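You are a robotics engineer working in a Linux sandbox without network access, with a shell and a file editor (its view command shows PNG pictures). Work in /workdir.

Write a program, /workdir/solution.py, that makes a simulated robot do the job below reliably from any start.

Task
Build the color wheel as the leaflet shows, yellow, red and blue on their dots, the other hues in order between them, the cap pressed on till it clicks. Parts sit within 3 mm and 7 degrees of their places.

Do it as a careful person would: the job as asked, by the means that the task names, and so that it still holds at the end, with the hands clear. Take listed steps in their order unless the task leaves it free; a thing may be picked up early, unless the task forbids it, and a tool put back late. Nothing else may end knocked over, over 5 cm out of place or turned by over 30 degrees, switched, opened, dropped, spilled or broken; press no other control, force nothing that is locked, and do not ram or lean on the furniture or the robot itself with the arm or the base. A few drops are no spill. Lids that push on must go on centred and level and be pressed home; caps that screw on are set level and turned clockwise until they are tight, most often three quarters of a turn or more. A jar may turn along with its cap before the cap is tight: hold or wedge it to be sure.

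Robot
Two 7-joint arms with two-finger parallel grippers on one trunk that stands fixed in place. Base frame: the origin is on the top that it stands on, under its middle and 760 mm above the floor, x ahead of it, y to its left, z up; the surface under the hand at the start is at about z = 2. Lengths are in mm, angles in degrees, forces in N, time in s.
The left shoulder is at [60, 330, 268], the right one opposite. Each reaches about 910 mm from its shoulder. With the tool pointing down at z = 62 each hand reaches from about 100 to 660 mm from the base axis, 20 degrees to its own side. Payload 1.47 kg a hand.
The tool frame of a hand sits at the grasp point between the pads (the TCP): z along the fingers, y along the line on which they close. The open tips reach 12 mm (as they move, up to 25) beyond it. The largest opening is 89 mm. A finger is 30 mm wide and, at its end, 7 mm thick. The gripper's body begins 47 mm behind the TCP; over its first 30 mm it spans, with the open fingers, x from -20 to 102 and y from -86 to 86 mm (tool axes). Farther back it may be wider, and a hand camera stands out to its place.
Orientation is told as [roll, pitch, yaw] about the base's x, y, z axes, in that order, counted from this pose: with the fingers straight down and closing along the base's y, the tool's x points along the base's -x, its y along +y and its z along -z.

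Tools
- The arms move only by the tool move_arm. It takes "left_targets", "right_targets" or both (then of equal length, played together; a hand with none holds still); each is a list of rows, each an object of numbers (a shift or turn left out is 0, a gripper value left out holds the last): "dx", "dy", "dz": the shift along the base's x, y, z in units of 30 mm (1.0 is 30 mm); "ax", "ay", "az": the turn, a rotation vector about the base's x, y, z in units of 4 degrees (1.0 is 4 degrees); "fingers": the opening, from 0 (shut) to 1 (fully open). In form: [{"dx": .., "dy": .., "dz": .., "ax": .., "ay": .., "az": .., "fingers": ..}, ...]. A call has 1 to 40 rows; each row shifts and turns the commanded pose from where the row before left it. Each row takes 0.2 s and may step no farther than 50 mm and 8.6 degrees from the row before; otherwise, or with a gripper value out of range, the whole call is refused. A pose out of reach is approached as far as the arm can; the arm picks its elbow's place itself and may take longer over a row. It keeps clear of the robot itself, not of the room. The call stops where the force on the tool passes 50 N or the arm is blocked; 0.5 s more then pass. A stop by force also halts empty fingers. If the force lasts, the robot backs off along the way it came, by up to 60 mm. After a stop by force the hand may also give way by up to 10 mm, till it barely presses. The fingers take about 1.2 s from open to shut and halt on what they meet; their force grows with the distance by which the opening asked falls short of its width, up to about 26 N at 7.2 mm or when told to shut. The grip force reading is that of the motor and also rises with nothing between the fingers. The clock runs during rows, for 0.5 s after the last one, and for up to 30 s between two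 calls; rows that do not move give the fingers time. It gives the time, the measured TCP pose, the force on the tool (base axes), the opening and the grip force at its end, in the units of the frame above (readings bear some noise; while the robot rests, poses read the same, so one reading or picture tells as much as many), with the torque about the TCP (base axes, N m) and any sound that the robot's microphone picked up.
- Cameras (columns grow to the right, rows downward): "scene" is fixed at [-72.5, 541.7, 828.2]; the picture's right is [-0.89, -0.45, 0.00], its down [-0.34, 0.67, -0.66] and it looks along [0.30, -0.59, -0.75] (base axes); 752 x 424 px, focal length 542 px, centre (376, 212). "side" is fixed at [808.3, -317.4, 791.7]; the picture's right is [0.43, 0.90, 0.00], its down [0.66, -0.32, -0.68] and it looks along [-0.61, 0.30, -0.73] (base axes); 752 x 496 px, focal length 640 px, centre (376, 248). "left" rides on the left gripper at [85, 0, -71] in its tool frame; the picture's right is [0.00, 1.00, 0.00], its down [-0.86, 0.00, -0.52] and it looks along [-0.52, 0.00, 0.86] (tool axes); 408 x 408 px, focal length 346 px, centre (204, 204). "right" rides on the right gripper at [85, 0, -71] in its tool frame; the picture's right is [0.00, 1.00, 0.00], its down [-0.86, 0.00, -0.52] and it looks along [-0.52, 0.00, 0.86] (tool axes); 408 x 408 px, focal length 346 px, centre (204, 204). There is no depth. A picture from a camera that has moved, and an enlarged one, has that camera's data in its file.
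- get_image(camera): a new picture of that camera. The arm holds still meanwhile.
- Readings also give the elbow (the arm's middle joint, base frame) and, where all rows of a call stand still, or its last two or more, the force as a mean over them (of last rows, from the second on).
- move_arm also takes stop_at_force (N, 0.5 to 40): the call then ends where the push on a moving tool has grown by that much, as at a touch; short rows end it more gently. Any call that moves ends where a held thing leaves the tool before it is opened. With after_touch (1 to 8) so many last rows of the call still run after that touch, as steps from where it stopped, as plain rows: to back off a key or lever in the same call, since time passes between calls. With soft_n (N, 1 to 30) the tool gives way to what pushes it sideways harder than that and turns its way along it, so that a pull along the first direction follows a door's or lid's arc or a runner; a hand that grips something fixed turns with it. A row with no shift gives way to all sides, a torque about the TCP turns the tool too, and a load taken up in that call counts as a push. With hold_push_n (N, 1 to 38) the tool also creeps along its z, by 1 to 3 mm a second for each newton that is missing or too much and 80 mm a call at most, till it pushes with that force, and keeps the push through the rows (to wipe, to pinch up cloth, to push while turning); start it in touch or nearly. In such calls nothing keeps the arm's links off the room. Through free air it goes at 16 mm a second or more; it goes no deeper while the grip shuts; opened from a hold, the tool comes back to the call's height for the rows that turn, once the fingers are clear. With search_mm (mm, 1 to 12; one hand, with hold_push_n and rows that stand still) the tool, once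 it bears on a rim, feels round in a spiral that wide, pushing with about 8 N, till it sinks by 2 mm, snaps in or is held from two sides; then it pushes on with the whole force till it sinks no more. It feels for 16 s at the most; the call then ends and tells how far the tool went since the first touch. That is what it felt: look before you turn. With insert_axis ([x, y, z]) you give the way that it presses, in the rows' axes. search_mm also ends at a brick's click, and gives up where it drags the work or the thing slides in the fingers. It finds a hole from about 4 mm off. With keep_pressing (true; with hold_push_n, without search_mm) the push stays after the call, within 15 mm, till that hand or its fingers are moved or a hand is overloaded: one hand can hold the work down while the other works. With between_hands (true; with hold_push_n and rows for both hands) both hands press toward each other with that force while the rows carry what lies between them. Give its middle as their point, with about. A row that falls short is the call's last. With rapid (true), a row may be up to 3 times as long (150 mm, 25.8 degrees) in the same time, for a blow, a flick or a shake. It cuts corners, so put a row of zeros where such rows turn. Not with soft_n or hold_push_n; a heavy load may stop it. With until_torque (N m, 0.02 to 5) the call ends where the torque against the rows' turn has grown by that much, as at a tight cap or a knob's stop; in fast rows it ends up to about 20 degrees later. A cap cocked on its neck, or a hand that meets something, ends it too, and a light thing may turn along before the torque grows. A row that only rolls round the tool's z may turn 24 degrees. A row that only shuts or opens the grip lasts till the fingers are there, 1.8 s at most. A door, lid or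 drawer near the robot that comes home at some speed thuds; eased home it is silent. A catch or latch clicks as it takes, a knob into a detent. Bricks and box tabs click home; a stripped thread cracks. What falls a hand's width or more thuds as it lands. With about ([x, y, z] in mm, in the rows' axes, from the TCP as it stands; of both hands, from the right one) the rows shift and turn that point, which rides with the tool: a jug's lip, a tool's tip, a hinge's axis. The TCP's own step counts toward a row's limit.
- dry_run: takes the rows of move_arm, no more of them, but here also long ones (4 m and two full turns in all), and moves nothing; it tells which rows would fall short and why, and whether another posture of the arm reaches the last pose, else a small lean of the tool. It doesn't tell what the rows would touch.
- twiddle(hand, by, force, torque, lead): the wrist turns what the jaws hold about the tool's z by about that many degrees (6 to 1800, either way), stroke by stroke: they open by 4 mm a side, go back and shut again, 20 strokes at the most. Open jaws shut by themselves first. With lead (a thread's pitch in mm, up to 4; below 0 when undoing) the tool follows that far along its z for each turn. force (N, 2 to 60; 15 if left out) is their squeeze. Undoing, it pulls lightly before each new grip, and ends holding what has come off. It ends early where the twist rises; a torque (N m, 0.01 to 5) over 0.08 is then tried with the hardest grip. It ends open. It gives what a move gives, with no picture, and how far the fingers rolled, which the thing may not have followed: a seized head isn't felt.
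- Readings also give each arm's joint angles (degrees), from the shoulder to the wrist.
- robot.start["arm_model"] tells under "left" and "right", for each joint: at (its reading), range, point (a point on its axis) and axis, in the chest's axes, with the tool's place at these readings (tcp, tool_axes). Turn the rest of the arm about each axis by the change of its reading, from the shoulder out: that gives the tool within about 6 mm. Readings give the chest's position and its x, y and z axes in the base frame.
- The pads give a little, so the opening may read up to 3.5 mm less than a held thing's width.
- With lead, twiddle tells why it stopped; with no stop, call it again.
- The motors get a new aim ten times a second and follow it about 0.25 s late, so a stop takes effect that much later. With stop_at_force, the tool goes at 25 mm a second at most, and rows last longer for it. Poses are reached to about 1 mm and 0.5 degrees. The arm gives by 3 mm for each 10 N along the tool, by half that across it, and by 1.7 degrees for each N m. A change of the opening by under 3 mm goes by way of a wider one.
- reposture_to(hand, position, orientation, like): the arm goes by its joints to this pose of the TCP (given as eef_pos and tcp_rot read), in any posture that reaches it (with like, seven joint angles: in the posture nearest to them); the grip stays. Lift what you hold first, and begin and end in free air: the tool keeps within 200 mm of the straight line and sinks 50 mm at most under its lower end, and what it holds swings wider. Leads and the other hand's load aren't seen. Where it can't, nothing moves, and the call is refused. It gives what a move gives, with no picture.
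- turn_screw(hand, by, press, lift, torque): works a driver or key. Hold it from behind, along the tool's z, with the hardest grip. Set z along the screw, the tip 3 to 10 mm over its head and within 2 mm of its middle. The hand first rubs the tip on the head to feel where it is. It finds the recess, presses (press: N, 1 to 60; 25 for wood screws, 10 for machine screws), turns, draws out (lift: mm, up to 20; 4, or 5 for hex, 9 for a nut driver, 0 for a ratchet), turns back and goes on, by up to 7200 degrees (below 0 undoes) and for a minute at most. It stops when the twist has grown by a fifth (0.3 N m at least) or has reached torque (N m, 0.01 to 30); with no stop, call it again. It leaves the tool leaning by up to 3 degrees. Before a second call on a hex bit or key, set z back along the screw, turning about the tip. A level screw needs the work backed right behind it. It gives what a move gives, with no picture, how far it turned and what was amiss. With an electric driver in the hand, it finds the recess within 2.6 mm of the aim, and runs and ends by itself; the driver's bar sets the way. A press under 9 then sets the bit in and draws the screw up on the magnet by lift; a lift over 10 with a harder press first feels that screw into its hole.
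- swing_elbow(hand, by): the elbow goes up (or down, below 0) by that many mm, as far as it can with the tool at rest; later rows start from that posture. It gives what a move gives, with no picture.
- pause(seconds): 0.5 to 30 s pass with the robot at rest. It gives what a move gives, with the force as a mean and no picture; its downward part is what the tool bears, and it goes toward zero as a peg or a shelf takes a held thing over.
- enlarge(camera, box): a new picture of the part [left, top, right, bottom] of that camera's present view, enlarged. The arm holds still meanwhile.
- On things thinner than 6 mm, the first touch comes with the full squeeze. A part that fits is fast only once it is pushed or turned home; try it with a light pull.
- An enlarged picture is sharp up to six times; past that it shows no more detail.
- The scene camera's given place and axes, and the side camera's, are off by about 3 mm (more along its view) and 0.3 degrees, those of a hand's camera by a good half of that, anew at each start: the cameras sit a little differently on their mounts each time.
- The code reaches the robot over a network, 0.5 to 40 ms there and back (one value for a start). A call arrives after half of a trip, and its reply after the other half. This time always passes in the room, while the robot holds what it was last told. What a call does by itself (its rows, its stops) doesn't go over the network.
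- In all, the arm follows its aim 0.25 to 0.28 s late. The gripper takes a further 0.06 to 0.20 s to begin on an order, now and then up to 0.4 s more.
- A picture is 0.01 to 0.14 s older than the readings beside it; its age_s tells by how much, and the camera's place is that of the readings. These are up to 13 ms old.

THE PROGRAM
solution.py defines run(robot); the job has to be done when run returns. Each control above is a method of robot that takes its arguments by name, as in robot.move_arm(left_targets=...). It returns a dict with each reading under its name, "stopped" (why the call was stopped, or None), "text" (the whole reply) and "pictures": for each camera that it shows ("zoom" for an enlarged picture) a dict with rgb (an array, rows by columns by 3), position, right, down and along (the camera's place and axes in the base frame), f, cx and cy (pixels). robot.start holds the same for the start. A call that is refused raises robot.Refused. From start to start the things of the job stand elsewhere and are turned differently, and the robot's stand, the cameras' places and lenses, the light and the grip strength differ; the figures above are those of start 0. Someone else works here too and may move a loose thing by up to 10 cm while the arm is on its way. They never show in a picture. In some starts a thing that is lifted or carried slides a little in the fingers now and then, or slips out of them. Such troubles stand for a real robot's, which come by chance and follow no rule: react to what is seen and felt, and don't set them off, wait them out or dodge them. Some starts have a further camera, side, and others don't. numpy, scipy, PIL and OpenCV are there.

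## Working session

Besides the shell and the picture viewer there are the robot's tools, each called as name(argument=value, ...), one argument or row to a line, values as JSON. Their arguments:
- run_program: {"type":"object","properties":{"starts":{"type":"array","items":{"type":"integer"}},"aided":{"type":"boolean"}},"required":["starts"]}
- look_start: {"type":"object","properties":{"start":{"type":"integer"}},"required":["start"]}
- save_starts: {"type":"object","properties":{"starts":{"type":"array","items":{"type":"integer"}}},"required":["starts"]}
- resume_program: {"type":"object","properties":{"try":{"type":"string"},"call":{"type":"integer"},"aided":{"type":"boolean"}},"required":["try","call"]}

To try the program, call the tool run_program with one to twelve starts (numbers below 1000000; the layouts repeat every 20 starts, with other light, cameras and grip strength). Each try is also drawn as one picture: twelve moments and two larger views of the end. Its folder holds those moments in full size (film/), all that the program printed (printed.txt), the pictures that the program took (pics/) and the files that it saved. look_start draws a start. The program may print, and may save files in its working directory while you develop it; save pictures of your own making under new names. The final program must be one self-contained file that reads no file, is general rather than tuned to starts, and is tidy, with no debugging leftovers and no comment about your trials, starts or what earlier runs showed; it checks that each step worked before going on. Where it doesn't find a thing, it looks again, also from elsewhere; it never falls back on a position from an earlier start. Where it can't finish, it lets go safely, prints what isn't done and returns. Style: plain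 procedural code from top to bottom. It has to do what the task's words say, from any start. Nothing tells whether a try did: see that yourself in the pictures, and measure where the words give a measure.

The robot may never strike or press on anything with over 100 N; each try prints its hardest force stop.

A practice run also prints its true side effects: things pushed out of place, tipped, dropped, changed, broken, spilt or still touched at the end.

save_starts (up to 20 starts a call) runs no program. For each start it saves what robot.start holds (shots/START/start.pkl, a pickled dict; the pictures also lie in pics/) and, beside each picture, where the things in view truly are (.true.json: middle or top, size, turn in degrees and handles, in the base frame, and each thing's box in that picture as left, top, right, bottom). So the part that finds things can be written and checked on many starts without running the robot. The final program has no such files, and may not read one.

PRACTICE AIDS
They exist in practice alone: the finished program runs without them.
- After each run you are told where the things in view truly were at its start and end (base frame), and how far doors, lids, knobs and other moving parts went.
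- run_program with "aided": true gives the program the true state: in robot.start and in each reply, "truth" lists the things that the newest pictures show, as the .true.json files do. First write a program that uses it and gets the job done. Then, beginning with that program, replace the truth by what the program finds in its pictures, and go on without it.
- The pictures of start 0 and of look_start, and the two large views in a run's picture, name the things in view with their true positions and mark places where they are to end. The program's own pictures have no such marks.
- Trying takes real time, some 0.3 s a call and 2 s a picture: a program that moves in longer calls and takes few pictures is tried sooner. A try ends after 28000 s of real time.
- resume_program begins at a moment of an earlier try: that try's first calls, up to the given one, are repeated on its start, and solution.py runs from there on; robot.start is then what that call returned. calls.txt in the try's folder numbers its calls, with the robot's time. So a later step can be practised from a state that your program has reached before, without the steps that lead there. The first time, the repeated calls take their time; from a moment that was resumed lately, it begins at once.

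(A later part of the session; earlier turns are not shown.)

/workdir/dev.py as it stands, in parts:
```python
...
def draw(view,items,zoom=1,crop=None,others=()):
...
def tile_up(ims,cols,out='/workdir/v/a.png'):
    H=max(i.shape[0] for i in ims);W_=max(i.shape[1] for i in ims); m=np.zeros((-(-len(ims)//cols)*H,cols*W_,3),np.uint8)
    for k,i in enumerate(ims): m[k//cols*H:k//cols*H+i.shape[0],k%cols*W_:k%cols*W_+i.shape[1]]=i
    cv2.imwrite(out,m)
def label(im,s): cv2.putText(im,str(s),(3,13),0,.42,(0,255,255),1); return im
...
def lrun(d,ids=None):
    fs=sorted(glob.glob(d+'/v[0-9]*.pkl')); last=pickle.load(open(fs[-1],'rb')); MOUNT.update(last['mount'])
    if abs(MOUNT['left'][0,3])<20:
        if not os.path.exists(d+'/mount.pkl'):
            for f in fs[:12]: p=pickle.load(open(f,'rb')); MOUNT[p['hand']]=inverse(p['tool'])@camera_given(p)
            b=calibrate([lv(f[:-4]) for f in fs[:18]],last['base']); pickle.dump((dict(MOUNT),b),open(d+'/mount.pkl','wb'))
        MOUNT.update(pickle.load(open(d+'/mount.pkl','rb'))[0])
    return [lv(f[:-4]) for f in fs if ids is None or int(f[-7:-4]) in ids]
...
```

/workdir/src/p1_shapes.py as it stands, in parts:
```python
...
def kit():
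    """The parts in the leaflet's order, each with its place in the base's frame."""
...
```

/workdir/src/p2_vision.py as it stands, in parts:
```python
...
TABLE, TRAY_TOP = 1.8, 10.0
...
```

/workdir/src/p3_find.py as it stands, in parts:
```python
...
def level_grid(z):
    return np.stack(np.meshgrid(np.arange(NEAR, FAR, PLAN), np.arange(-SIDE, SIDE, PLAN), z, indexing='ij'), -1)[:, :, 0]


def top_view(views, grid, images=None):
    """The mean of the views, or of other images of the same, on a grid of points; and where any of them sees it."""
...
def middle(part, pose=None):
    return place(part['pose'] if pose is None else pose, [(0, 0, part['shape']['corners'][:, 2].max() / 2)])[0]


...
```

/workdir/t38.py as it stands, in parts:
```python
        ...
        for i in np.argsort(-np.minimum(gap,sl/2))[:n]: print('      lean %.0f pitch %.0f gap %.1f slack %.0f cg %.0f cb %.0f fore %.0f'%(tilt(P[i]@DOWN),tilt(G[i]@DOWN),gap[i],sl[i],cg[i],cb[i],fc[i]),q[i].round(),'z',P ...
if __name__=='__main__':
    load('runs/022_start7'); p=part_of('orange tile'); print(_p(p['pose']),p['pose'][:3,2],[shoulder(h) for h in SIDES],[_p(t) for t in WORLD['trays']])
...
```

```bash
cd /workdir && export OMP_NUM_THREADS=1 && for s in 10 52 60 63 81 89 90 91 103 104 112 114; do echo == $s; grep -E 'map_room|calibrate|views |Stop|balance' runs/029_start$s/log.txt | cut -c1-150 | head -12; done 2>&1 | head -60; cat x5.py
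```

```text
== 10
[42 54] map_room trays ['[ 267.3 -373.5   10. ] y-0.2 t0.0', '[267.5 192.7  10. ] y0.1 t0.0'] (2.1s)
[64 82] calibrate [267.  -90.    1.9] y-0.0 t0.1 share 0.90 L [ 83.3  -0.5 -69.9] R [ 86.6  -0.5 -74. ] 
[73 94] views blue center piece [19, 20, 21]
[82 105] views red center piece [22, 23, 24]
[91 117] views yellow center piece [25, 26, 27]
[106 133] views collar [28, 29, 30, 31, 32]
[121 150] views pointer [33, 34, 35, 36, 37]
[138 169] views cap [38, 39, 40, 41, 42]
== 52
[43 56] map_room trays ['[ 267.7 -273.1   10. ] y-0.1 t0.0', '[267.5 294.1  10. ] y0.2 t0.0'] (1.8s)
[65 84] calibrate [266.9   2.1   2.2] y-0.1 t0.0 share 0.92 L [ 83.4   0.3 -69. ] R [ 83.5   0.6 -70.4] 
[74 95] views blue center piece [19, 20, 21]
[83 106] views red center piece [22, 23, 24]
[92 118] views yellow center piece [25, 26, 27]
[107 135] views collar [28, 29, 30, 31, 32]
[122 152] views pointer [33, 34, 35, 36, 37]
[139 168] views cap [38, 39, 40, 41, 42]
== 60
[42 54] map_room trays ['[ 266.7 -371.9   10. ] y0.1 t0.0', '[266.4 194.2  10. ] y0.1 t0.0'] (1.9s)
[64 86] calibrate [222.5 -58.8   1.1] y-179.6 t1.1 share 0.84 L [ 88.4  -0.7 -73.6] R [ 87.8   0.6 -76. ] 
[73 98] views blue center piece [19, 20, 21]
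[83 111] views red center piece [22, 23, 24]
[92 122] views yellow center piece [25, 26, 27]
[109 142] views collar [28, 29, 30, 31, 32]
[124 158] views pointer [33, 34, 35, 36, 37]
[141 177] views cap [38, 39, 40, 41, 42]
== 63
[43 54] map_room trays ['[ 269.3 -224.3   10. ] y0.3 t0.0', '[266.8 343.   10. ] y0.2 t0.0'] (2.0s)
[65 85] calibrate [267.1  60.    1.9] y0.0 t0.1 share 0.85 L [ 83.7   0.  -69. ] R [ 85.   -1.4 -71.5] 
[74 97] views blue center piece [19, 20, 21]
[83 108] views red center piece [22, 23, 24]
[92 119] views yellow center piece [25, 26, 27]
[107 136] views collar [28, 29, 30, 31, 32]
[122 152] views pointer [33, 34, 35, 36, 37]
[138 170] views cap [38, 39, 40, 41, 42]
== 81
[43 55] map_room trays ['[ 267.  -272.1   10. ] y-0.2 t0.0', '[267.4 291.8  10. ] y-0.1 t0.0'] (2.0s)
[65 84] calibrate [220.4 -19.2   1.5] y-168.1 t1.1 share 0.93 L [ 86.4  -0.4 -71.2] R [ 85.6  -0.  -72.7] 
[74 96] views blue center piece [19, 20, 21]
[83 108] views red center piece [22, 23, 24]
[92 119] views yellow center piece [25, 26, 27]
[108 136] views collar [28, 29, 30, 31, 32]
[123 154] views pointer [33, 34, 35, 36, 37]
[138 175] views cap [38, 39, 40, 41, 42]
== 89
[42 54] map_room trays ['[ 262.3 -349.7   10. ] y-3.8 t0.0', '[266.6 193.   10. ] y-0.0 t0.0'] (1.9s)
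[64 83] calibrate [240.7 -69.3   1.2] y-89.3 t1.2 share 0.87 L [ 84.7  -0.3 -68.2] R [ 87.7  -1.2 -75.2] 
[73 96] views blue center piece [19, 20, 21]
[83 110] views red center piece [22, 23, 24]
[92 122] views yellow center piece [25, 26, 27]
[107 139] views collar [28, 29, 30, 31, 32]
[122 155] views pointer [33, 34, 35, 36, 37]
[139 178] views cap [38, 39, 40, 41, 42]
== 90
[42 55] map_room trays ['[ 268.2 -373.5   10. ] y0.0 t0.0', '[267. 193.  10.] y0.0 t0.0'] (1.8s)
[64 82] calibrate [266.9 -90.2   1.8] y-0.0 t0.1 share 0.93 L [ 85.4   0.  -71.5] R [ 87.4  -0.8 -71.9] 
[73 94] views blue center piece [19, 20, 21]
[85 109] views red center piece [22, 23, 24]
[94 120] views yellow center piece [25, 26, 27]
KEY={10: [-123.7, 418.6, 839.7], 52: [340.2, -595.2, 843.4], 60: [-147.5, 313.7, 926.8], 63: [497.7, -655.8, 611.3], 81: [-93.8, -3.0, 791.2], 89: [-100.5, 331.4, 899.0], 90: [-101.0, 292.0, 905.5], 91: [527.0, -725.7, 607.7], 103: [-100.2, 16.9, 787.2], 104: [413.5, 893.7, 841.0], 112: [-98.6, 0.6, 786.6], 114: [351.8, -837.5, 611.0]}
TAB={0: {'blue center piece': [[-0.9462, -0.3236, -0.0005, 201.5903], [0.3236, -0.9462, -0.0009, -366.9219], [-0.0002, -0.001, 1.0, 10.0369], [0.0, 0.0, 0.0, 1.0]], 'red center piece': [[1.0, -0.0072, -0.0008, 323.3202], [0.0072, 1.0, -0.0004, -312.8926], [0.0008, 0.0003, 1.0, 10.2199], [0.0, 0.0, 0.0, 1.0]], 'yellow center piece': [[1.0, -0.0055, -0.0007, 265.1245], [0.0055, 1.0, 0.0002, -312.7571], [0.0006, -0.0002, 1.0, 10.0127], [0.0, 0.0, 0.0, 1.0]], 'blue tile': [[-0.9847, -0.1744, -0.0001, 325.0763], [0.1744, -0.9847, 0.0001, 165.349], [-0.0001, 0.0001, 1.0, 10.1611], [0.0, 0.0, 0.0, 1.0]], 'red tile': [[0.7878, -0.6159, -0.0002, 189.5794], [0.6159, 0.7878, -0.0005, 84.8234], [0.0004, 0.0003, 1.0, 10.1749], [0.0, 0.0, 0.0, 1.0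]], 'yellow tile': [[1.0, -0.0099, 0.0001, 266.576], [0.0099, 1.0, -0.0, 165.4459], [-0.0001, 0.0, 1.0, 10.3249], [0.0, 0.0, 0.0, 1.0]], 'green tile': [[-0.8165, 0.5773, 0.002, 265.9146], [-0.5548, -0.7838, -0.2791, 76.075], [-0.1596, -0.2289, 0.9603, 8.9021], [0.0, 0.0, 0.0, 1.0]], 'violet tile': [[1.0, -0.001, 0.0004, 208.7384], [0.001, 1.0, -0.0003, 275.6236], [-0.0004, 0.0003, 1.0, 10.3125], [0.0, 0.0, 0.0, 1.0]], 'orange tile': [[-1.0, 0.0046, -0.0, 208.6961], [-0.0046, -1.0, 0.0002, 220.4374], [-0.0, 0.0002, 1.0, 10.3425], [0.0, 0.0, 0.0, 1.0]], 'lime tile': [[-0.9859, -0.1675, -0.0006, 266.9547], [0.1675, -0.9859, -0.0004, 275.5813], [-0.0005, -0.0005, 1.0, 10.3517], [0.0, 0.0, 0.0, 1.0]], 'teal tile': [[0.9843, -0.1763, -0.0001, 208.571], [0.1763, 0.9843, 0.0, 165.4168], [0.0001, -0.0001, 1.0, 9.9993], [0.0, 0.0, 0.0, 1.0]], 'indigo tile': [[0.9905, 0.1377, -0.0003, 266.7667], [-0.1377, 0.9905, 0.0004, 220.6337], [0.0004, -0.0004, 1.0, 10.0967], [0.0, 0.0, 0.0, 1.0]], 'magenta tile': [[-0.1211, 0.9926, -0.0003, 340.1512], [-0.9926, -0.1211, 0.0, 219.1003], [0.0, 0.0004, 1.0, 10.1519], [0.0, 0.0, 0.0, 1.0]], 'vermilion tile': [[-0.9155, 0.4022, 0.0123, 330.4871], [-0.3598, -0.832, 0.4224, 313.1192], [0.1801, 0.3822, 0.9063, 8.6438], [0.0, 0.0, 0.0, 1.0]], 'amber tile': [[0.9908, 0.1354, -0.0003, 324.7223], [-0.1354, 0.9908, -0.0004, 110.6447], [0.0003, 0.0004, 1.0, 10.4944], [0.0, 0.0, 0.0, 1.0]], 'collar': [[0.9998, 0.0178, -0.0005, 353.2355], [-0.0178, 0.9998, 0.0004, -381.9992], [0.0005, -0.0004, 1.0, 10.1407], [0.0, 0.0, 0.0, 1.0]], 'pointer': [[1.0, -0.001, -0.0, 267.1483], [0.001, 1.0, 0.0006, -448.0683], [0.0, -0.0006, 1.0, 15.8074], [0.0, 0.0, 0.0, 1.0]], 'cap': [[0.9969, 0.0784, -0.0007, 288.4487], [-0.0784, 0.9969, 0.0004, -403.1048], [0.0007, -0.0003, 1.0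, 10.1283], [0.0, 0.0, 0.0, 1.0]], 'base': [[-0.9998, 0.0074, -0.0208, 222.4754], [-0.0074, -1.0, -0.0002, -58.776], [-0.0208, -0.0001, 0.9998, 1.0564], [0.0, 0.0, 0.0, 1.0]]}, 1: {'blue center piece': [[0.6703, -0.669, -0.3212, 174.0271], [0.7031, 0.711, -0.0136, -232.1695], [0.2374, -0.2168, 0.9469, 11.3938], [0.0, 0.0, 0.0, 1.0]], 'red center piece': [[1.0, -0.0054, -0.0005, 323.1913], [0.0054, 1.0, -0.0013, -213.3748], [0.0005, 0.0013, 1.0, 10.4875], [0.0, 0.0, 0.0, 1.0]], 'yellow center piece': [[1.0, -0.0005, -0.0007, 265.1235], [0.0005, 1.0, -0.0008, -213.1461], [0.0007, 0.0008, 1.0, 10.5537], [0.0, 0.0, 0.0, 1.0]], 'blue tile': [[-0.9845, -0.1753, 0.0003, 325.5062], [0.1753, -0.9845, 0.0001, 265.3653], [0.0003, 0.0001, 1.0, 10.3182], [0.0, 0.0, 0.0, 1.0]], 'red tile': [[0.9443, 0.3292, -0.0, 197.7568], [-0.3292, 0.9443, 0.0002, 207.1368], [0.0001, -0.0002, 1.0, 10.5122], [0.0, 0.0, 0.0, 1.0]], 'yellow tile': [[1.0, -0.0004, -0.0002, 266.9366], [0.0004, 1.0, 0.0004, 265.1836], [0.0002, -0.0004, 1.0, 10.0039], [0.0, 0.0, 0.0, 1.0]], 'green tile': [[0.3479, -0.9375, 0.0002, 263.9532], [0.9375, 0.3479, 0.0004, 182.9373], [-0.0004, 0.0, 1.0, 10.4198], [0.0, 0.0, 0.0, 1.0]], 'violet tile': [[0.6836, -0.7297, 0.0151, 197.6569], [0.6839, 0.6477, 0.3357, 412.2129], [-0.2547, -0.2191, 0.9419, 9.4722], [0.0, 0.0, 0.0, 1.0]], 'orange tile': [[-1.0, 0.005, 0.0007, 208.6651], [-0.005, -1.0, 0.0002, 320.2334], [0.0007, 0.0002, 1.0, 10.0083], [0.0, 0.0, 0.0, 1.0]], 'lime tile': [[-0.9851, -0.1722, -0.0004, 267.1101], [0.1722, -0.9851, 0.0001, 375.3881], [-0.0004, 0.0, 1.0, 10.0034], [0.0, 0.0, 0.0, 1.0]], 'teal tile': [[0.9846, -0.1748, 0.0008, 208.6949], [0.1748, 0.9846, 0.0007, 265.3993], [-0.0009, -0.0006, 1.0, 10.0196], [0.0, 0.0, 0.0, 1.0]], 'indigo tile': [[0.9904, 0.1382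, -0.0002, 266.9242], [-0.1382, 0.9904, -0.0001, 320.3629], [0.0002, 0.0001, 1.0, 10.0013], [0.0, 0.0, 0.0, 1.0]], 'magenta tile': [[0.0439, -0.999, -0.0002, 333.1167], [0.999, 0.0439, 0.0004, 354.8864], [-0.0004, -0.0002, 1.0, 10.007], [0.0, 0.0, 0.0, 1.0]], 'vermilion tile': [[-0.7444, -0.6674, 0.0217, 336.0665], [0.6271, -0.6876, 0.366, 410.1339], [-0.2293, 0.286, 0.9304, 10.3758], [0.0, 0.0, 0.0, 1.0]], 'amber tile': [[0.9906, 0.1369, -0.0, 325.1467], [-0.1369, 0.9906, 0.0003, 210.355], [0.0001, -0.0003, 1.0, 10.8084], [0.0, 0.0, 0.0, 1.0]], 'collar': [[0.9949, -0.101, 0.0008, 266.9188], [0.101, 0.9949, 0.0016, -301.1757], [-0.0009, -0.0015, 1.0, 10.3361], [0.0, 0.0, 0.0, 1.0]], 'pointer': [[1.0, -0.0009, 0.0011, 266.9466], [0.0009, 1.0, 0.0006, -348.0987], [-0.0012, -0.0006, 1.0, 16.0275], [0.0, 0.0, 0.0, 1.0]], 'cap': [[0.9964, 0.0851, -0.0001, 338.1712], [-0.0851, 0.9964, -0.0, -287.0572], [0.0001, 0.0, 1.0, 10.2996], [0.0, 0.0, 0.0, 1.0]], 'base': [[-0.9782, 0.2065, -0.0201, 220.4241], [-0.2065, -0.9784, -0.0042, -19.1619], [-0.0205, 0.0, 0.9998, 1.29], [0.0, 0.0, 0.0, 1.0]]}, 3: {'blue center piece': [[1.0, 0.0007, -0.0001, 206.897], [-0.0007, 1.0, -0.0009, -163.0714], [0.0001, 0.0009, 1.0, 10.4398], [0.0, 0.0, 0.0, 1.0]], 'red center piece': [[1.0, -0.0006, -0.0002, 323.1963], [0.0006, 1.0, -0.0019, -163.2347], [0.0002, 0.0019, 1.0, 10.614], [0.0, 0.0, 0.0, 1.0]], 'yellow center piece': [[1.0, 0.0032, -0.0001, 264.9567], [-0.0032, 1.0, 0.0009, -163.0276], [0.0001, -0.0009, 1.0, 10.616], [0.0, 0.0, 0.0, 1.0]], 'blue tile': [[-0.9855, -0.1698, -0.0001, 325.3417], [0.1698, -0.9855, -0.0003, 315.4482], [0.0, -0.0003, 1.0, 10.7586], [0.0, 0.0, 0.0, 1.0]], 'red tile': [[0.7176, 0.6129, -0.3307, 167.158], [-0.6882, 0.697, -0.2016, 225.5521], [0.1069, 0.3723, 0.9219, 7.5101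], [0.0, 0.0, 0.0, 1.0]], 'yellow tile': [[1.0, -0.0063, -0.0002, 267.131], [0.0063, 1.0, 0.0002, 315.7334], [0.0002, -0.0002, 1.0, 10.8202], [0.0, 0.0, 0.0, 1.0]], 'green tile': [[-1.0, 0.0002, -0.0005, 267.2086], [-0.0002, -1.0, 0.0001, 260.5373], [-0.0005, 0.0001, 1.0, 10.2524], [0.0, 0.0, 0.0, 1.0]], 'violet tile': [[1.0, -0.0064, -0.0001, 208.9919], [0.0064, 1.0, 0.0004, 425.5024], [0.0001, -0.0004, 1.0, 10.7277], [0.0, 0.0, 0.0, 1.0]], 'orange tile': [[-1.0, 0.0072, -0.0001, 209.1282], [-0.0072, -1.0, -0.0, 370.5276], [-0.0001, -0.0, 1.0, 10.919], [0.0, 0.0, 0.0, 1.0]], 'lime tile': [[0.6743, 0.7384, 0.0002, 267.2303], [-0.7384, 0.6743, 0.0003, 456.3633], [0.0001, -0.0004, 1.0, 10.9275], [0.0, 0.0, 0.0, 1.0]], 'teal tile': [[-0.9829, -0.1842, -0.0005, 202.2114], [0.1842, -0.9829, -0.0002, 295.0577], [-0.0005, -0.0003, 1.0, 10.605], [0.0, 0.0, 0.0, 1.0]], 'indigo tile': [[0.9908, 0.1356, -0.0006, 267.1904], [-0.1356, 0.9908, 0.0001, 370.5175], [0.0006, -0.0, 1.0, 10.8452], [0.0, 0.0, 0.0, 1.0]], 'magenta tile': [[0.9657, 0.2596, -0.0001, 325.2341], [-0.2596, 0.9657, 0.0, 370.6112], [0.0001, 0.0, 1.0, 10.8027], [0.0, 0.0, 0.0, 1.0]], 'vermilion tile': [[-0.1266, 0.992, -0.0002, 337.1012], [-0.992, -0.1266, 0.0001, 445.3166], [0.0001, 0.0002, 1.0, 11.5253], [0.0, 0.0, 0.0, 1.0]], 'amber tile': [[0.991, 0.1337, 0.0002, 324.9832], [-0.1337, 0.991, -0.0001, 260.5112], [-0.0002, 0.0, 1.0, 10.8065], [0.0, 0.0, 0.0, 1.0]], 'collar': [[0.9989, -0.0473, 0.0001, 216.8743], [0.0473, 0.9989, 0.0013, -241.3171], [-0.0001, -0.0013, 1.0, 10.5174], [0.0, 0.0, 0.0, 1.0]], 'pointer': [[1.0, 0.0002, 0.0006, 266.8943], [-0.0002, 1.0, 0.0007, -298.321], [-0.0006, -0.0007, 1.0, 16.4606], [0.0, 0.0, 0.0, 1.0]], 'cap': [[0.9997, -0.0243, -0.0003, 318.1468], [0.0243, 0.9997, -0.0002, -228.3288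], [0.0003, 0.0002, 1.0, 10.5521], [0.0, 0.0, 0.0, 1.0]], 'base': [[1.0, 0.0004, -0.0007, 267.0857], [-0.0004, 1.0, 0.0005, 59.945], [0.0007, -0.0005, 1.0, 2.1258], [0.0, 0.0, 0.0, 1.0]]}, 4: {'blue center piece': [[1.0, 0.0008, -0.0003, 191.2503], [-0.0008, 1.0, -0.0011, -283.8622], [0.0003, 0.0011, 1.0, 10.3469], [0.0, 0.0, 0.0, 1.0]], 'red center piece': [[0.9986, 0.0531, -0.0005, 320.582], [-0.0531, 0.9986, -0.0007, -306.6611], [0.0004, 0.0007, 1.0, 10.558], [0.0, 0.0, 0.0, 1.0]], 'yellow center piece': [[0.9992, -0.0394, -0.0007, 256.7688], [0.0394, 0.9992, 0.0005, -354.4051], [0.0007, -0.0005, 1.0, 10.3765], [0.0, 0.0, 0.0, 1.0]], 'blue tile': [[-0.9855, -0.1697, -0.0002, 325.1591], [0.1697, -0.9855, -0.0001, 165.3927], [-0.0002, -0.0001, 1.0, 10.6193], [0.0, 0.0, 0.0, 1.0]], 'red tile': [[0.993, 0.1173, -0.0119, 215.41], [-0.1149, 0.9398, -0.3218, 75.9634], [-0.0266, 0.321, 0.9467, 9.2428], [0.0, 0.0, 0.0, 1.0]], 'yellow tile': [[1.0, -0.0046, 0.0003, 266.7482], [0.0046, 1.0, -0.0003, 165.4873], [-0.0003, 0.0003, 1.0, 10.7643], [0.0, 0.0, 0.0, 1.0]], 'green tile': [[-1.0, 0.0001, -0.0002, 267.0414], [-0.0001, -1.0, -0.0008, 110.7177], [-0.0002, -0.0008, 1.0, 10.6161], [0.0, 0.0, 0.0, 1.0]], 'violet tile': [[1.0, 0.0016, -0.0003, 208.9413], [-0.0016, 1.0, -0.0002, 275.6611], [0.0003, 0.0002, 1.0, 10.7929], [0.0, 0.0, 0.0, 1.0]], 'orange tile': [[-1.0, 0.0087, 0.0001, 208.7938], [-0.0087, -1.0, -0.0001, 220.5338], [0.0001, -0.0001, 1.0, 10.7499], [0.0, 0.0, 0.0, 1.0]], 'lime tile': [[-0.6885, 0.7231, 0.0547, 266.2827], [-0.6001, -0.6104, 0.5169, 308.9096], [0.4072, 0.3231, 0.8543, 11.1422], [0.0, 0.0, 0.0, 1.0]], 'teal tile': [[0.9853, -0.1706, -0.0001, 208.8534], [0.1706, 0.9853, -0.0002, 165.6555], [0.0002, 0.0002, 1.0, 10.4966], [0.0, 0.0, 0.0, 1.0]], 'indigo tile':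 [[0.9899, 0.1417, -0.0002, 266.9247], [-0.1417, 0.9899, 0.0001, 220.6713], [0.0002, -0.0001, 1.0, 10.4033], [0.0, 0.0, 0.0, 1.0]], 'magenta tile': [[0.9657, 0.2595, -0.0001, 325.0195], [-0.2595, 0.9657, 0.0004, 220.5506], [0.0002, -0.0003, 1.0, 10.5209], [0.0, 0.0, 0.0, 1.0]], 'vermilion tile': [[0.0893, -0.996, -0.0003, 329.0369], [0.996, 0.0893, -0.0006, 295.1093], [0.0006, -0.0003, 1.0, 11.1314], [0.0, 0.0, 0.0, 1.0]], 'amber tile': [[0.991, 0.1339, -0.0003, 324.8582], [-0.1339, 0.991, -0.0006, 110.6589], [0.0002, 0.0006, 1.0, 10.7146], [0.0, 0.0, 0.0, 1.0]], 'collar': [[0.9778, 0.2094, -0.0008, 262.5028], [-0.2094, 0.9778, 0.0001, -267.6264], [0.0008, 0.0001, 1.0, 10.4968], [0.0, 0.0, 0.0, 1.0]], 'pointer': [[0.9986, 0.0533, 0.0009, 257.5175], [-0.0533, 0.9986, 0.0006, -438.7433], [-0.0008, -0.0007, 1.0, 16.5333], [0.0, 0.0, 0.0, 1.0]], 'cap': [[0.9992, -0.0401, -0.0003, 300.5017], [0.0401, 0.9992, 0.0004, -384.0875], [0.0002, -0.0004, 1.0, 10.2707], [0.0, 0.0, 0.0, 1.0]], 'base': [[0.9996, 0.0278, -0.0016, 265.7158], [-0.0278, 0.9996, 0.0003, -87.5603], [0.0016, -0.0003, 1.0, 2.1304], [0.0, 0.0, 0.0, 1.0]]}, 9: {'blue center piece': [[0.5095, 0.8604, -0.0029, 178.4862], [-0.8605, 0.5095, -0.0029, -274.2245], [-0.001, 0.004, 1.0, 10.4179], [0.0, 0.0, 0.0, 1.0]], 'red center piece': [[0.9983, 0.0583, -0.0007, 322.8657], [-0.0583, 0.9983, 0.0003, -293.7387], [0.0007, -0.0003, 1.0, 10.3873], [0.0, 0.0, 0.0, 1.0]], 'yellow center piece': [[0.9979, 0.0646, -0.0003, 264.952], [-0.0646, 0.9979, 0.0001, -289.7795], [0.0003, -0.0001, 1.0, 10.3619], [0.0, 0.0, 0.0, 1.0]], 'blue tile': [[-0.9859, -0.1672, -0.0004, 325.2084], [0.1672, -0.9859, 0.0, 165.8203], [-0.0004, -0.0, 1.0, 11.0476], [0.0, 0.0, 0.0, 1.0]], 'red tile': [[0.9661, 0.2581, -0.0004, 208.7508], [-0.2581, 0.9661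, -0.0008, 110.8897], [0.0001, 0.0009, 1.0, 11.0808], [0.0, 0.0, 0.0, 1.0]], 'yellow tile': [[1.0, -0.0069, 0.0008, 266.8522], [0.0069, 1.0, 0.0003, 165.8862], [-0.0008, -0.0003, 1.0, 11.202], [0.0, 0.0, 0.0, 1.0]], 'green tile': [[-1.0, -0.0035, 0.0, 267.165], [0.0035, -1.0, -0.0009, 110.8071], [0.0, -0.0009, 1.0, 10.9176], [0.0, 0.0, 0.0, 1.0]], 'violet tile': [[-0.0824, 0.9966, -0.0004, 213.2091], [-0.9966, -0.0824, 0.0002, 294.3762], [0.0001, 0.0004, 1.0, 11.1071], [0.0, 0.0, 0.0, 1.0]], 'orange tile': [[-1.0, 0.0015, 0.0001, 209.1112], [-0.0015, -1.0, -0.0004, 220.6866], [0.0001, -0.0004, 1.0, 11.3728], [0.0, 0.0, 0.0, 1.0]], 'lime tile': [[-0.9859, -0.1674, -0.0005, 267.47], [0.1674, -0.9859, -0.0, 275.7709], [-0.0004, -0.0001, 1.0, 11.3053], [0.0, 0.0, 0.0, 1.0]], 'teal tile': [[0.9844, -0.1757, -0.0, 208.8509], [0.1757, 0.9844, -0.0003, 165.8145], [0.0001, 0.0003, 1.0, 10.9764], [0.0, 0.0, 0.0, 1.0]], 'indigo tile': [[0.9904, 0.1379, -0.0002, 266.9613], [-0.1379, 0.9904, -0.0001, 220.9909], [0.0002, 0.0001, 1.0, 11.2645], [0.0, 0.0, 0.0, 1.0]], 'magenta tile': [[0.9664, 0.2569, 0.0004, 324.9869], [-0.2569, 0.9664, 0.0002, 221.0006], [-0.0003, -0.0003, 1.0, 11.4558], [0.0, 0.0, 0.0, 1.0]], 'vermilion tile': [[0.9856, -0.169, -0.0003, 325.1704], [0.169, 0.9856, 0.0003, 275.8536], [0.0002, -0.0003, 1.0, 11.6304], [0.0, 0.0, 0.0, 1.0]], 'amber tile': [[-0.4238, -0.9058, -0.0002, 333.1896], [0.9058, -0.4238, -0.0002, 95.315], [0.0001, -0.0003, 1.0, 11.4287], [0.0, 0.0, 0.0, 1.0]], 'collar': [[0.9799, 0.1994, 0.0008, 233.5809], [-0.1994, 0.9799, 0.0012, -366.3436], [-0.0006, -0.0013, 1.0, 9.8838], [0.0, 0.0, 0.0, 1.0]], 'pointer': [[0.9977, 0.0672, 0.0003, 257.8232], [-0.0672, 0.9977, 0.0003, -424.8761], [-0.0003, -0.0003, 1.0, 16.0861], [0.0, 0.0, 0.0, 1.0]], 'cap': [[0.9947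, -0.0082, -0.1029, 338.5114], [0.0043, 0.9993, -0.0381, -363.6716], [0.1031, 0.0374, 0.994, 10.873], [0.0, 0.0, 0.0, 1.0]], 'base': [[0.0132, 0.9997, -0.0199, 240.7111], [-0.9999, 0.0132, -0.0003, -69.1793], [0.0, 0.0199, 0.9998, 1.4381], [0.0, 0.0, 0.0, 1.0]]}, 10: {'blue center piece': [[-0.9573, 0.2892, -0.0019, 177.7874], [-0.2892, -0.9573, -0.0005, -266.2534], [-0.0019, 0.0001, 1.0, 10.5815], [0.0, 0.0, 0.0, 1.0]], 'red center piece': [[1.0, -0.0028, -0.0007, 323.1682], [0.0028, 1.0, -0.0002, -313.2365], [0.0007, 0.0002, 1.0, 10.8987], [0.0, 0.0, 0.0, 1.0]], 'yellow center piece': [[1.0, -0.0008, -0.0007, 265.0362], [0.0008, 1.0, -0.0004, -313.0504], [0.0007, 0.0004, 1.0, 10.764], [0.0, 0.0, 0.0, 1.0]], 'blue tile': [[-0.9848, -0.1739, -0.0001, 325.34], [0.1739, -0.9848, -0.0001, 165.6338], [-0.0, -0.0001, 1.0, 10.8388], [0.0, 0.0, 0.0, 1.0]], 'red tile': [[-0.8218, -0.3879, -0.4174, 173.5596], [0.4249, -0.9052, 0.0047, 96.3472], [-0.3796, -0.1735, 0.9087, 10.3567], [0.0, 0.0, 0.0, 1.0]], 'yellow tile': [[1.0, -0.0042, 0.0007, 266.8734], [0.0042, 1.0, 0.0006, 165.5938], [-0.0007, -0.0006, 1.0, 10.8221], [0.0, 0.0, 0.0, 1.0]], 'green tile': [[-1.0, -0.0007, -0.0002, 267.2754], [0.0007, -1.0, -0.0007, 110.6569], [-0.0002, -0.0007, 1.0, 10.7737], [0.0, 0.0, 0.0, 1.0]], 'violet tile': [[1.0, 0.0006, 0.0001, 209.0894], [-0.0006, 1.0, 0.0004, 275.6327], [-0.0001, -0.0004, 1.0, 10.9629], [0.0, 0.0, 0.0, 1.0]], 'orange tile': [[-1.0, 0.0066, 0.0004, 209.082], [-0.0066, -1.0, 0.0003, 220.7189], [0.0004, 0.0003, 1.0, 10.8044], [0.0, 0.0, 0.0, 1.0]], 'lime tile': [[-0.9856, -0.169, -0.0002, 267.3955], [0.169, -0.9856, 0.0008, 275.5716], [-0.0003, 0.0007, 1.0, 10.8505], [0.0, 0.0, 0.0, 1.0]], 'teal tile': [[0.9849, -0.1732, 0.0002, 209.0151], [0.1732, 0.9849, 0.0001, 165.711],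 [-0.0002, -0.0, 1.0, 10.7218], [0.0, 0.0, 0.0, 1.0]], 'indigo tile': [[0.9903, 0.1387, 0.0001, 267.1327], [-0.1387, 0.9903, 0.0002, 220.7997], [-0.0001, -0.0002, 1.0, 10.9779], [0.0, 0.0, 0.0, 1.0]], 'magenta tile': [[0.9653, 0.261, 0.0001, 325.0575], [-0.261, 0.9653, 0.0004, 220.834], [-0.0, -0.0004, 1.0, 10.9712], [0.0, 0.0, 0.0, 1.0]], 'vermilion tile': [[0.9847, -0.1741, -0.0003, 325.2495], [0.1741, 0.9847, 0.0004, 275.6518], [0.0002, -0.0005, 1.0, 11.2377], [0.0, 0.0, 0.0, 1.0]], 'amber tile': [[0.9905, 0.1376, -0.0002, 325.1032], [-0.1376, 0.9905, -0.0001, 110.6714], [0.0002, 0.0002, 1.0, 10.943], [0.0, 0.0, 0.0, 1.0]], 'collar': [[0.9958, -0.0911, 0.0006, 244.0632], [0.0911, 0.9958, 0.0009, -395.3343], [-0.0007, -0.0008, 1.0, 11.0696], [0.0, 0.0, 0.0, 1.0]], 'pointer': [[1.0, 0.0004, 0.001, 267.2227], [-0.0004, 1.0, 0.0006, -448.3618], [-0.001, -0.0006, 1.0, 16.747], [0.0, 0.0, 0.0, 1.0]], 'cap': [[0.9979, -0.0645, -0.0002, 307.0763], [0.0645, 0.9979, 0.0006, -391.3237], [0.0001, -0.0006, 1.0, 10.4937], [0.0, 0.0, 0.0, 1.0]], 'base': [[1.0, 0.0003, -0.0005, 267.0431], [-0.0003, 1.0, -0.0003, -89.9775], [0.0005, 0.0003, 1.0, 2.2266], [0.0, 0.0, 0.0, 1.0]]}, 11: {'blue center piece': [[-0.9905, -0.1371, -0.0017, 172.052], [0.1371, -0.9905, -0.001, -267.8557], [-0.0016, -0.0012, 1.0, 10.1468], [0.0, 0.0, 0.0, 1.0]], 'red center piece': [[-0.9249, -0.3802, -0.0004, 317.3091], [0.3802, -0.9249, -0.0004, -242.3844], [-0.0003, -0.0005, 1.0, 10.7052], [0.0, 0.0, 0.0, 1.0]], 'yellow center piece': [[0.9965, 0.0831, -0.0007, 252.4985], [-0.0831, 0.9965, -0.0013, -249.8669], [0.0006, 0.0014, 1.0, 10.622], [0.0, 0.0, 0.0, 1.0]], 'blue tile': [[-0.9854, -0.1705, -0.0001, 325.3952], [0.1705, -0.9854, 0.0, 215.6207], [-0.0001, -0.0, 1.0, 10.6405], [0.0, 0.0, 0.0, 1.0]], 'red tile':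 [[0.8794, -0.476, 0.0077, 211.1003], [0.4527, 0.8311, -0.323, 123.0268], [0.1474, 0.2876, 0.9464, 8.0135], [0.0, 0.0, 0.0, 1.0]], 'yellow tile': [[1.0, -0.0041, 0.0004, 267.0194], [0.0041, 1.0, 0.0002, 215.5352], [-0.0004, -0.0002, 1.0, 10.7389], [0.0, 0.0, 0.0, 1.0]], 'green tile': [[-1.0, -0.0002, 0.0003, 267.3558], [0.0002, -1.0, -0.0002, 160.56], [0.0003, -0.0002, 1.0, 10.5317], [0.0, 0.0, 0.0, 1.0]], 'violet tile': [[-0.3607, 0.9327, -0.0006, 179.9633], [-0.8139, -0.3145, 0.4885, 358.472], [0.4555, 0.1767, 0.8725, 10.156], [0.0, 0.0, 0.0, 1.0]], 'orange tile': [[0.2576, -0.9663, 0.0, 182.9843], [0.9663, 0.2576, -0.0001, 270.1509], [0.0001, 0.0001, 1.0, 10.8542], [0.0, 0.0, 0.0, 1.0]], 'lime tile': [[0.998, 0.0635, -0.0005, 275.2397], [-0.0635, 0.998, -0.0001, 344.3435], [0.0005, 0.0001, 1.0, 11.0306], [0.0, 0.0, 0.0, 1.0]], 'teal tile': [[0.9847, -0.1743, 0.0001, 208.9124], [0.1743, 0.9847, 0.0005, 215.6723], [-0.0002, -0.0005, 1.0, 10.1805], [0.0, 0.0, 0.0, 1.0]], 'indigo tile': [[0.9908, 0.1352, 0.0002, 267.072], [-0.1352, 0.9908, -0.0003, 270.4075], [-0.0002, 0.0002, 1.0, 10.1694], [0.0, 0.0, 0.0, 1.0]], 'magenta tile': [[0.9668, 0.2557, -0.0001, 325.3179], [-0.2557, 0.9668, -0.0, 270.5834], [0.0001, 0.0, 1.0, 10.7214], [0.0, 0.0, 0.0, 1.0]], 'vermilion tile': [[-0.6239, 0.7814, -0.013, 335.4857], [-0.7073, -0.5575, 0.4347, 361.7624], [0.3324, 0.2804, 0.9005, 9.6155], [0.0, 0.0, 0.0, 1.0]], 'amber tile': [[0.9905, 0.1376, -0.0001, 325.1978], [-0.1376, 0.9905, 0.0, 160.5257], [0.0001, -0.0, 1.0, 11.182], [0.0, 0.0, 0.0, 1.0]], 'collar': [[1.0, -0.0061, -0.0006, 320.7942], [0.0061, 1.0, 0.0004, -328.7811], [0.0006, -0.0004, 1.0, 10.7016], [0.0, 0.0, 0.0, 1.0]], 'pointer': [[-0.9963, -0.0856, 0.0009, 242.6513], [0.0856, -0.9963, 0.0005, -384.2857], [0.0008, 0.0006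, 1.0, 16.3379], [0.0, 0.0, 0.0, 1.0]], 'cap': [[0.9999, -0.0171, 0.0001, 287.3683], [0.0171, 0.9999, 0.0, -330.95], [-0.0001, -0.0, 1.0, 10.2994], [0.0, 0.0, 0.0, 1.0]], 'base': [[0.9627, 0.2707, -0.0015, 234.6375], [-0.2707, 0.9627, 0.001, -32.8002], [0.0017, -0.0006, 1.0, 2.111], [0.0, 0.0, 0.0, 1.0]]}, 12: {'blue center piece': [[1.0, 0.0043, -0.0004, 206.7938], [-0.0043, 1.0, -0.0001, -212.8382], [0.0004, 0.0001, 1.0, 10.1212], [0.0, 0.0, 0.0, 1.0]], 'red center piece': [[0.9802, -0.1976, 0.0104, 325.4029], [0.1936, 0.9687, 0.1551, -150.3494], [-0.0407, -0.15, 0.9878, 8.5676], [0.0, 0.0, 0.0, 1.0]], 'yellow center piece': [[1.0, 0.0021, -0.0003, 265.0682], [-0.0021, 1.0, -0.0004, -212.9333], [0.0003, 0.0004, 1.0, 10.3185], [0.0, 0.0, 0.0, 1.0]], 'blue tile': [[-0.9857, -0.1686, 0.0, 325.4853], [0.1686, -0.9857, 0.0001, 265.496], [0.0, 0.0001, 1.0, 10.529], [0.0, 0.0, 0.0, 1.0]], 'red tile': [[0.967, 0.2546, 0.0001, 208.952], [-0.2546, 0.967, 0.0008, 210.645], [0.0001, -0.0008, 1.0, 10.7868], [0.0, 0.0, 0.0, 1.0]], 'yellow tile': [[1.0, -0.0085, -0.0003, 267.2413], [0.0085, 1.0, 0.0003, 265.4106], [0.0003, -0.0003, 1.0, 11.0962], [0.0, 0.0, 0.0, 1.0]], 'green tile': [[-1.0, 0.0024, 0.0005, 267.279], [-0.0024, -1.0, 0.0004, 210.6361], [0.0005, 0.0004, 1.0, 10.3394], [0.0, 0.0, 0.0, 1.0]], 'violet tile': [[0.0883, 0.9132, -0.3978, 169.6213], [-0.9949, 0.1002, 0.0093, 377.008], [0.0483, 0.395, 0.9174, 8.5496], [0.0, 0.0, 0.0, 1.0]], 'orange tile': [[-1.0, 0.0047, 0.0002, 208.8943], [-0.0047, -1.0, -0.0005, 320.4781], [0.0002, -0.0005, 1.0, 11.0345], [0.0, 0.0, 0.0, 1.0]], 'lime tile': [[-0.9856, -0.169, -0.0002, 267.2926], [0.169, -0.9856, -0.0001, 375.4129], [-0.0002, -0.0002, 1.0, 10.6542], [0.0, 0.0, 0.0, 1.0]], 'teal tile': [[0.985, -0.1723, 0.0005, 208.9223], [0.1723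, 0.985, -0.0001, 265.5893], [-0.0005, 0.0002, 1.0, 10.7627], [0.0, 0.0, 0.0, 1.0]], 'indigo tile': [[0.9892, 0.1463, 0.0, 267.0685], [-0.1463, 0.9892, -0.0, 320.4729], [-0.0, 0.0, 1.0, 10.4693], [0.0, 0.0, 0.0, 1.0]], 'magenta tile': [[0.9637, 0.2668, 0.0003, 325.1382], [-0.2668, 0.9637, -0.0002, 320.5427], [-0.0003, 0.0002, 1.0, 10.7941], [0.0, 0.0, 0.0, 1.0]], 'vermilion tile': [[0.9848, -0.1737, -0.0002, 325.1477], [0.1737, 0.9848, 0.0, 375.5176], [0.0002, -0.0001, 1.0, 11.244], [0.0, 0.0, 0.0, 1.0]], 'amber tile': [[0.9913, 0.1318, 0.0001, 325.1606], [-0.1318, 0.9913, 0.0004, 210.3499], [-0.0001, -0.0004, 1.0, 11.0165], [0.0, 0.0, 0.0, 1.0]], 'collar': [[0.9996, -0.0278, 0.0009, 188.0312], [0.0278, 0.9996, 0.0007, -292.7844], [-0.0009, -0.0006, 1.0, 10.4143], [0.0, 0.0, 0.0, 1.0]], 'pointer': [[1.0, 0.0001, 0.0006, 267.0963], [-0.0001, 1.0, 0.0006, -348.0815], [-0.0006, -0.0006, 1.0, 15.7944], [0.0, 0.0, 0.0, 1.0]], 'cap': [[0.996, 0.0896, -0.0003, 339.0893], [-0.0896, 0.996, -0.0004, -291.1678], [0.0002, 0.0004, 1.0, 10.2252], [0.0, 0.0, 0.0, 1.0]], 'base': [[1.0, 0.0025, -0.0008, 266.9842], [-0.0025, 1.0, 0.0026, 1.9561], [0.0008, -0.0026, 1.0, 2.2757], [0.0, 0.0, 0.0, 1.0]]}, 14: {'blue center piece': [[-0.5841, 0.7439, -0.3247, 172.9753], [-0.7813, -0.6237, -0.0234, -304.1663], [-0.22, 0.24, 0.9455, 11.2197], [0.0, 0.0, 0.0, 1.0]], 'red center piece': [[0.9958, 0.0267, -0.0877, 328.4831], [-0.0178, 0.9948, 0.1002, -242.0704], [0.09, -0.0983, 0.9911, 8.6312], [0.0, 0.0, 0.0, 1.0]], 'yellow center piece': [[-0.9991, 0.0424, -0.0006, 262.0143], [-0.0424, -0.9991, -0.0005, -273.4219], [-0.0006, -0.0005, 1.0, 10.6541], [0.0, 0.0, 0.0, 1.0]], 'blue tile': [[-0.9852, -0.1716, -0.0001, 325.3572], [0.1716, -0.9852, -0.0, 165.1754], [-0.0, -0.0, 1.0, 11.467], [0.0, 0.0, 0.0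, 1.0]], 'red tile': [[0.9645, 0.264, -0.0005, 208.871], [-0.264, 0.9645, 0.0004, 110.6148], [0.0006, -0.0002, 1.0, 10.8261], [0.0, 0.0, 0.0, 1.0]], 'yellow tile': [[1.0, -0.0089, 0.0002, 266.9317], [0.0089, 1.0, 0.0003, 165.2938], [-0.0002, -0.0003, 1.0, 10.9986], [0.0, 0.0, 0.0, 1.0]], 'green tile': [[-1.0, -0.0006, 0.0003, 267.1714], [0.0006, -1.0, -0.0006, 110.3751], [0.0003, -0.0006, 1.0, 10.9736], [0.0, 0.0, 0.0, 1.0]], 'violet tile': [[-0.8562, 0.2424, -0.4563, 167.7875], [-0.2142, -0.9702, -0.1135, 281.1074], [-0.4702, 0.0006, 0.8826, 8.3697], [0.0, 0.0, 0.0, 1.0]], 'orange tile': [[-1.0, 0.0045, 0.0001, 209.0462], [-0.0045, -1.0, 0.0001, 220.591], [0.0001, 0.0001, 1.0, 10.7075], [0.0, 0.0, 0.0, 1.0]], 'lime tile': [[-0.8969, 0.4422, 0.0053, 267.1455], [-0.385, -0.7868, 0.4824, 310.5952], [0.2175, 0.4306, 0.8759, 9.7147], [0.0, 0.0, 0.0, 1.0]], 'teal tile': [[0.985, -0.1724, -0.0003, 208.9659], [0.1724, 0.985, -0.0002, 165.4159], [0.0003, 0.0001, 1.0, 10.4933], [0.0, 0.0, 0.0, 1.0]], 'indigo tile': [[0.9899, 0.142, 0.0003, 267.1406], [-0.142, 0.9899, 0.0005, 220.5093], [-0.0002, -0.0006, 1.0, 10.8281], [0.0, 0.0, 0.0, 1.0]], 'magenta tile': [[0.9665, 0.2566, -0.0001, 325.2122], [-0.2566, 0.9665, 0.0007, 220.345], [0.0003, -0.0006, 1.0, 11.3056], [0.0, 0.0, 0.0, 1.0]], 'vermilion tile': [[0.985, -0.1727, -0.0006, 325.1377], [0.1727, 0.985, 0.0007, 275.0845], [0.0004, -0.0008, 1.0, 11.1777], [0.0, 0.0, 0.0, 1.0]], 'amber tile': [[0.9909, 0.1342, -0.0001, 325.0433], [-0.1342, 0.9909, -0.0, 110.3198], [0.0001, 0.0, 1.0, 11.4941], [0.0, 0.0, 0.0, 1.0]], 'collar': [[0.0114, -0.3317, 0.9433, 143.484], [0.027, 0.9431, 0.3313, -458.1924], [-0.9996, 0.0217, 0.0197, 10.2385], [0.0, 0.0, 0.0, 1.0]], 'pointer': [[1.0, 0.0001, 0.001, 267.2], [-0.0001, 1.0, 0.0, -448.3936], [-0.001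, -0.0, 1.0, 15.8841], [0.0, 0.0, 0.0, 1.0]], 'cap': [[0.9998, 0.0193, -0.0001, 314.1891], [-0.0193, 0.9998, 0.0004, -407.3409], [0.0001, -0.0004, 1.0, 10.1434], [0.0, 0.0, 0.0, 1.0]], 'base': [[-0.9368, -0.3493, -0.0183, 220.6633], [0.3492, -0.937, 0.0063, -60.1674], [-0.0194, -0.0005, 0.9998, 1.3266], [0.0, 0.0, 0.0, 1.0]]}}

def run(robot):
    s=min(KEY,key=lambda s:np.linalg.norm(np.array(KEY[s])-robot.start['pictures']['scene']['position'])); T=TAB[s%20]; _log('start',s)
    ROBOT.update(link=robot, now=robot.start, arms=robot.start['arm_model'], sounds='', chest=np.array(robot.start['chest position'], float))
    WORLD.update(base=None, parts=kit(), failed=[], room=np.maximum(bare_room(), slope_beyond(350)))
    for hand in SIDES:
        MOUNT[hand], GAIN[hand] = inverse(tool(hand)) @ camera_given(robot.start['pictures'][hand]), np.ones(3)
        drive(hand, [shift(z=max(0, 350 - tool(hand)[2, 3])) @ tool(hand)], rest=0)
    map_room(survey()); set_base(np.array(T['base']))
    centre = place(WORLD['base'], [(0, 0, RIM)])[0]
    close = [view for hand in SIDES for view in views_of(hand, centre, 215, None, ((0, 10), (45, 55), (15, 31)))]
    set_base(calibrate(close + WORLD['views'], WORLD['base']))
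    for part in WORLD['parts']: part['pose']=np.array(T[part['name']]) if T[part['name']] else None
    for part in WORLD['parts'][:3]+WORLD['parts'][-3:]:
        V=views_of('right',middle(part),215,close_up(part),((0,10),(31,45))+(((31,45),(45,55),(45,55)) if part['on_pin'] else ((31,45),)))
        _log('views',part['name'],[v['id'] for v in V])
    park('right')
```

```bash
cd /workdir && export OMP_NUM_THREADS=1 && cat > t46.py <<'E'
from dev import *
ims=[]
for s in (10,52,60,63,81,89,90,91,103,104,112,114):
    V=lrun('runs/029_start%d'%s,range(1,13))
    grid=level_grid(TRAY_TOP); c,seen=top_view(V,grid)
    im=(255*np.clip(c,0,1)).astype(np.uint8)[::-1,::-1,::-1].copy()
    ims.append(label(im,s))
tile_up(ims,2)
E
python t46.py
```

```text
(no output)
```

View /workdir/v/a.png

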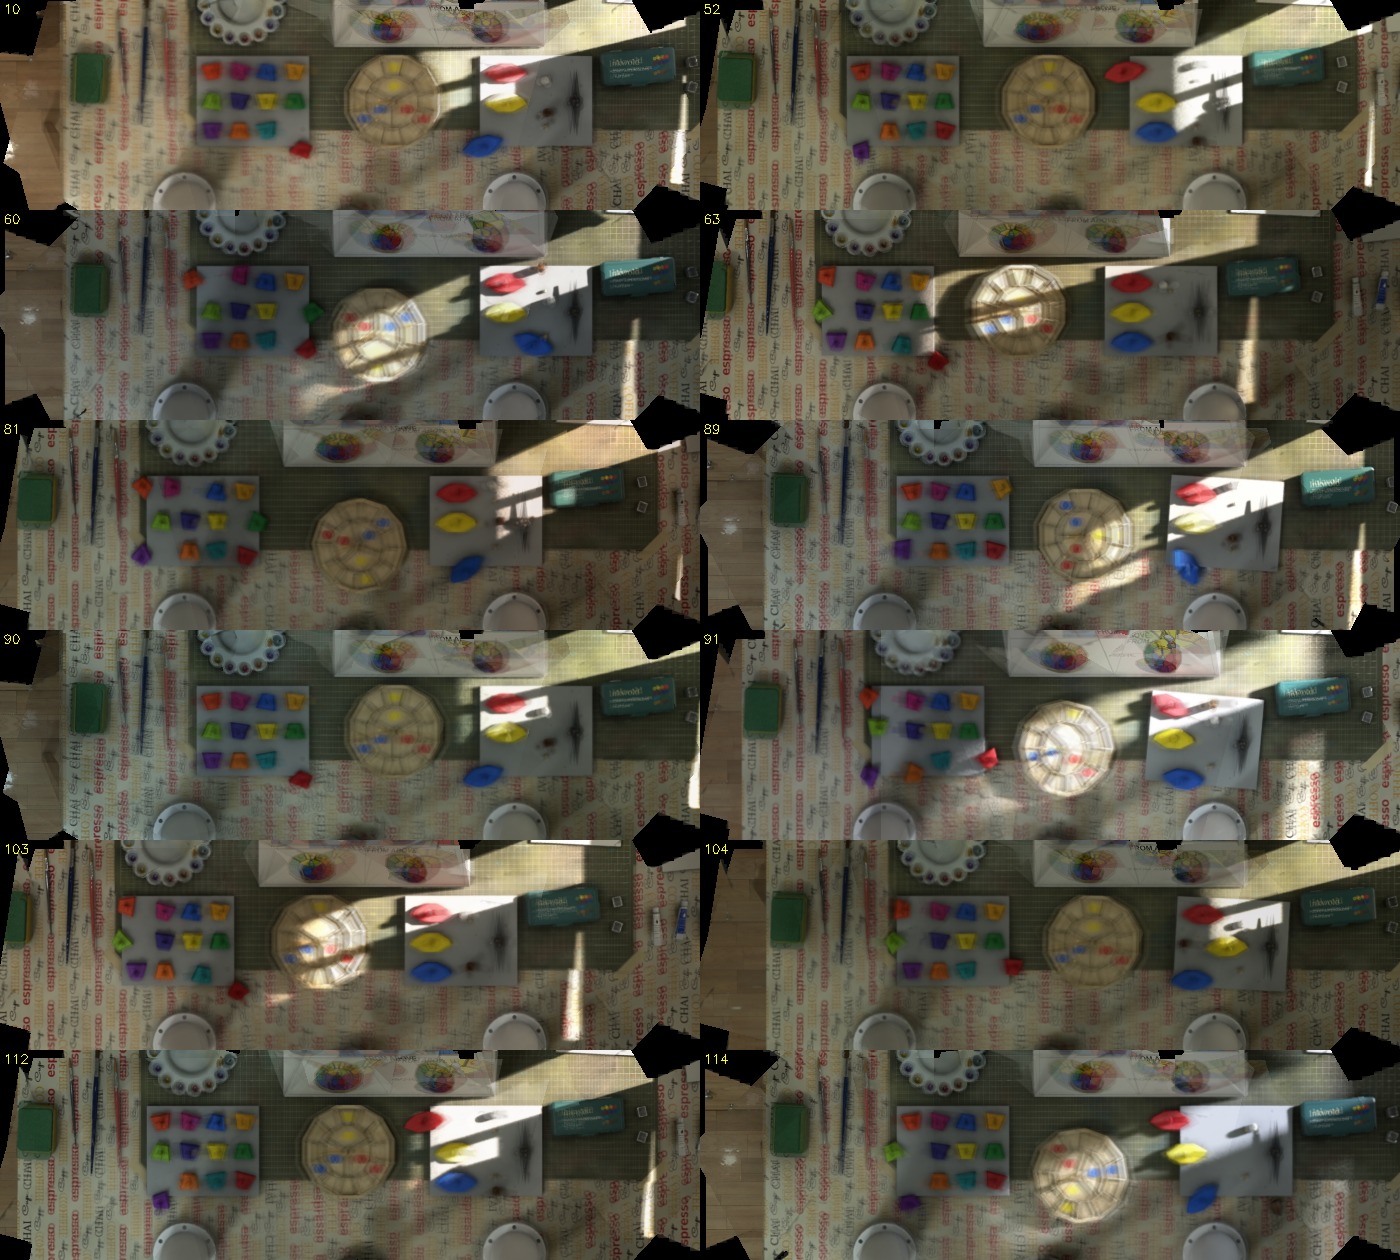

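```bash
cd /workdir && export OMP_NUM_THREADS=1 && cat > t47.py <<'E'
from dev import *
import re
S=(10,52,60,63,81,89,90,91,103,104,112,114)
def ids(s,name):
    for l in open('runs/029_start%d/log.txt'%s):
        if 'views '+name in l: return eval(l[l.index('[',3):])
def raw(v,point,r,size,items=()):
    w=dict(v,rgb=v['rgb']**(1/.7)); return draw(w,items,crop=(point,r,size))
if __name__=='__main__':
    name=sys.argv[1].replace('_',' '); r=int(sys.argv[2]); size=int(sys.argv[3]); ims=[]; n=0
    for s in map(int,sys.argv[4:]):
        V=lrun('runs/029_start%d'%s,ids(s,name)); part=[p for p in kit() if p['name']==name][0]; pose=V[0]['p']['poses'][name]
        row=[label(raw(v,middle(part,pose),r,size),'%d v%s'%(s,v['name'][-3:])) for v in V]; n=5 if part['on_pin'] else 3
        ims+=row+[row[0]*0]*(n-len(row))
    tile_up(ims,n*2)
E
python t47.py cap 28 140 10 52 60 63 81 89 90 91 103 104 112 114
```

```text
(no output)
```

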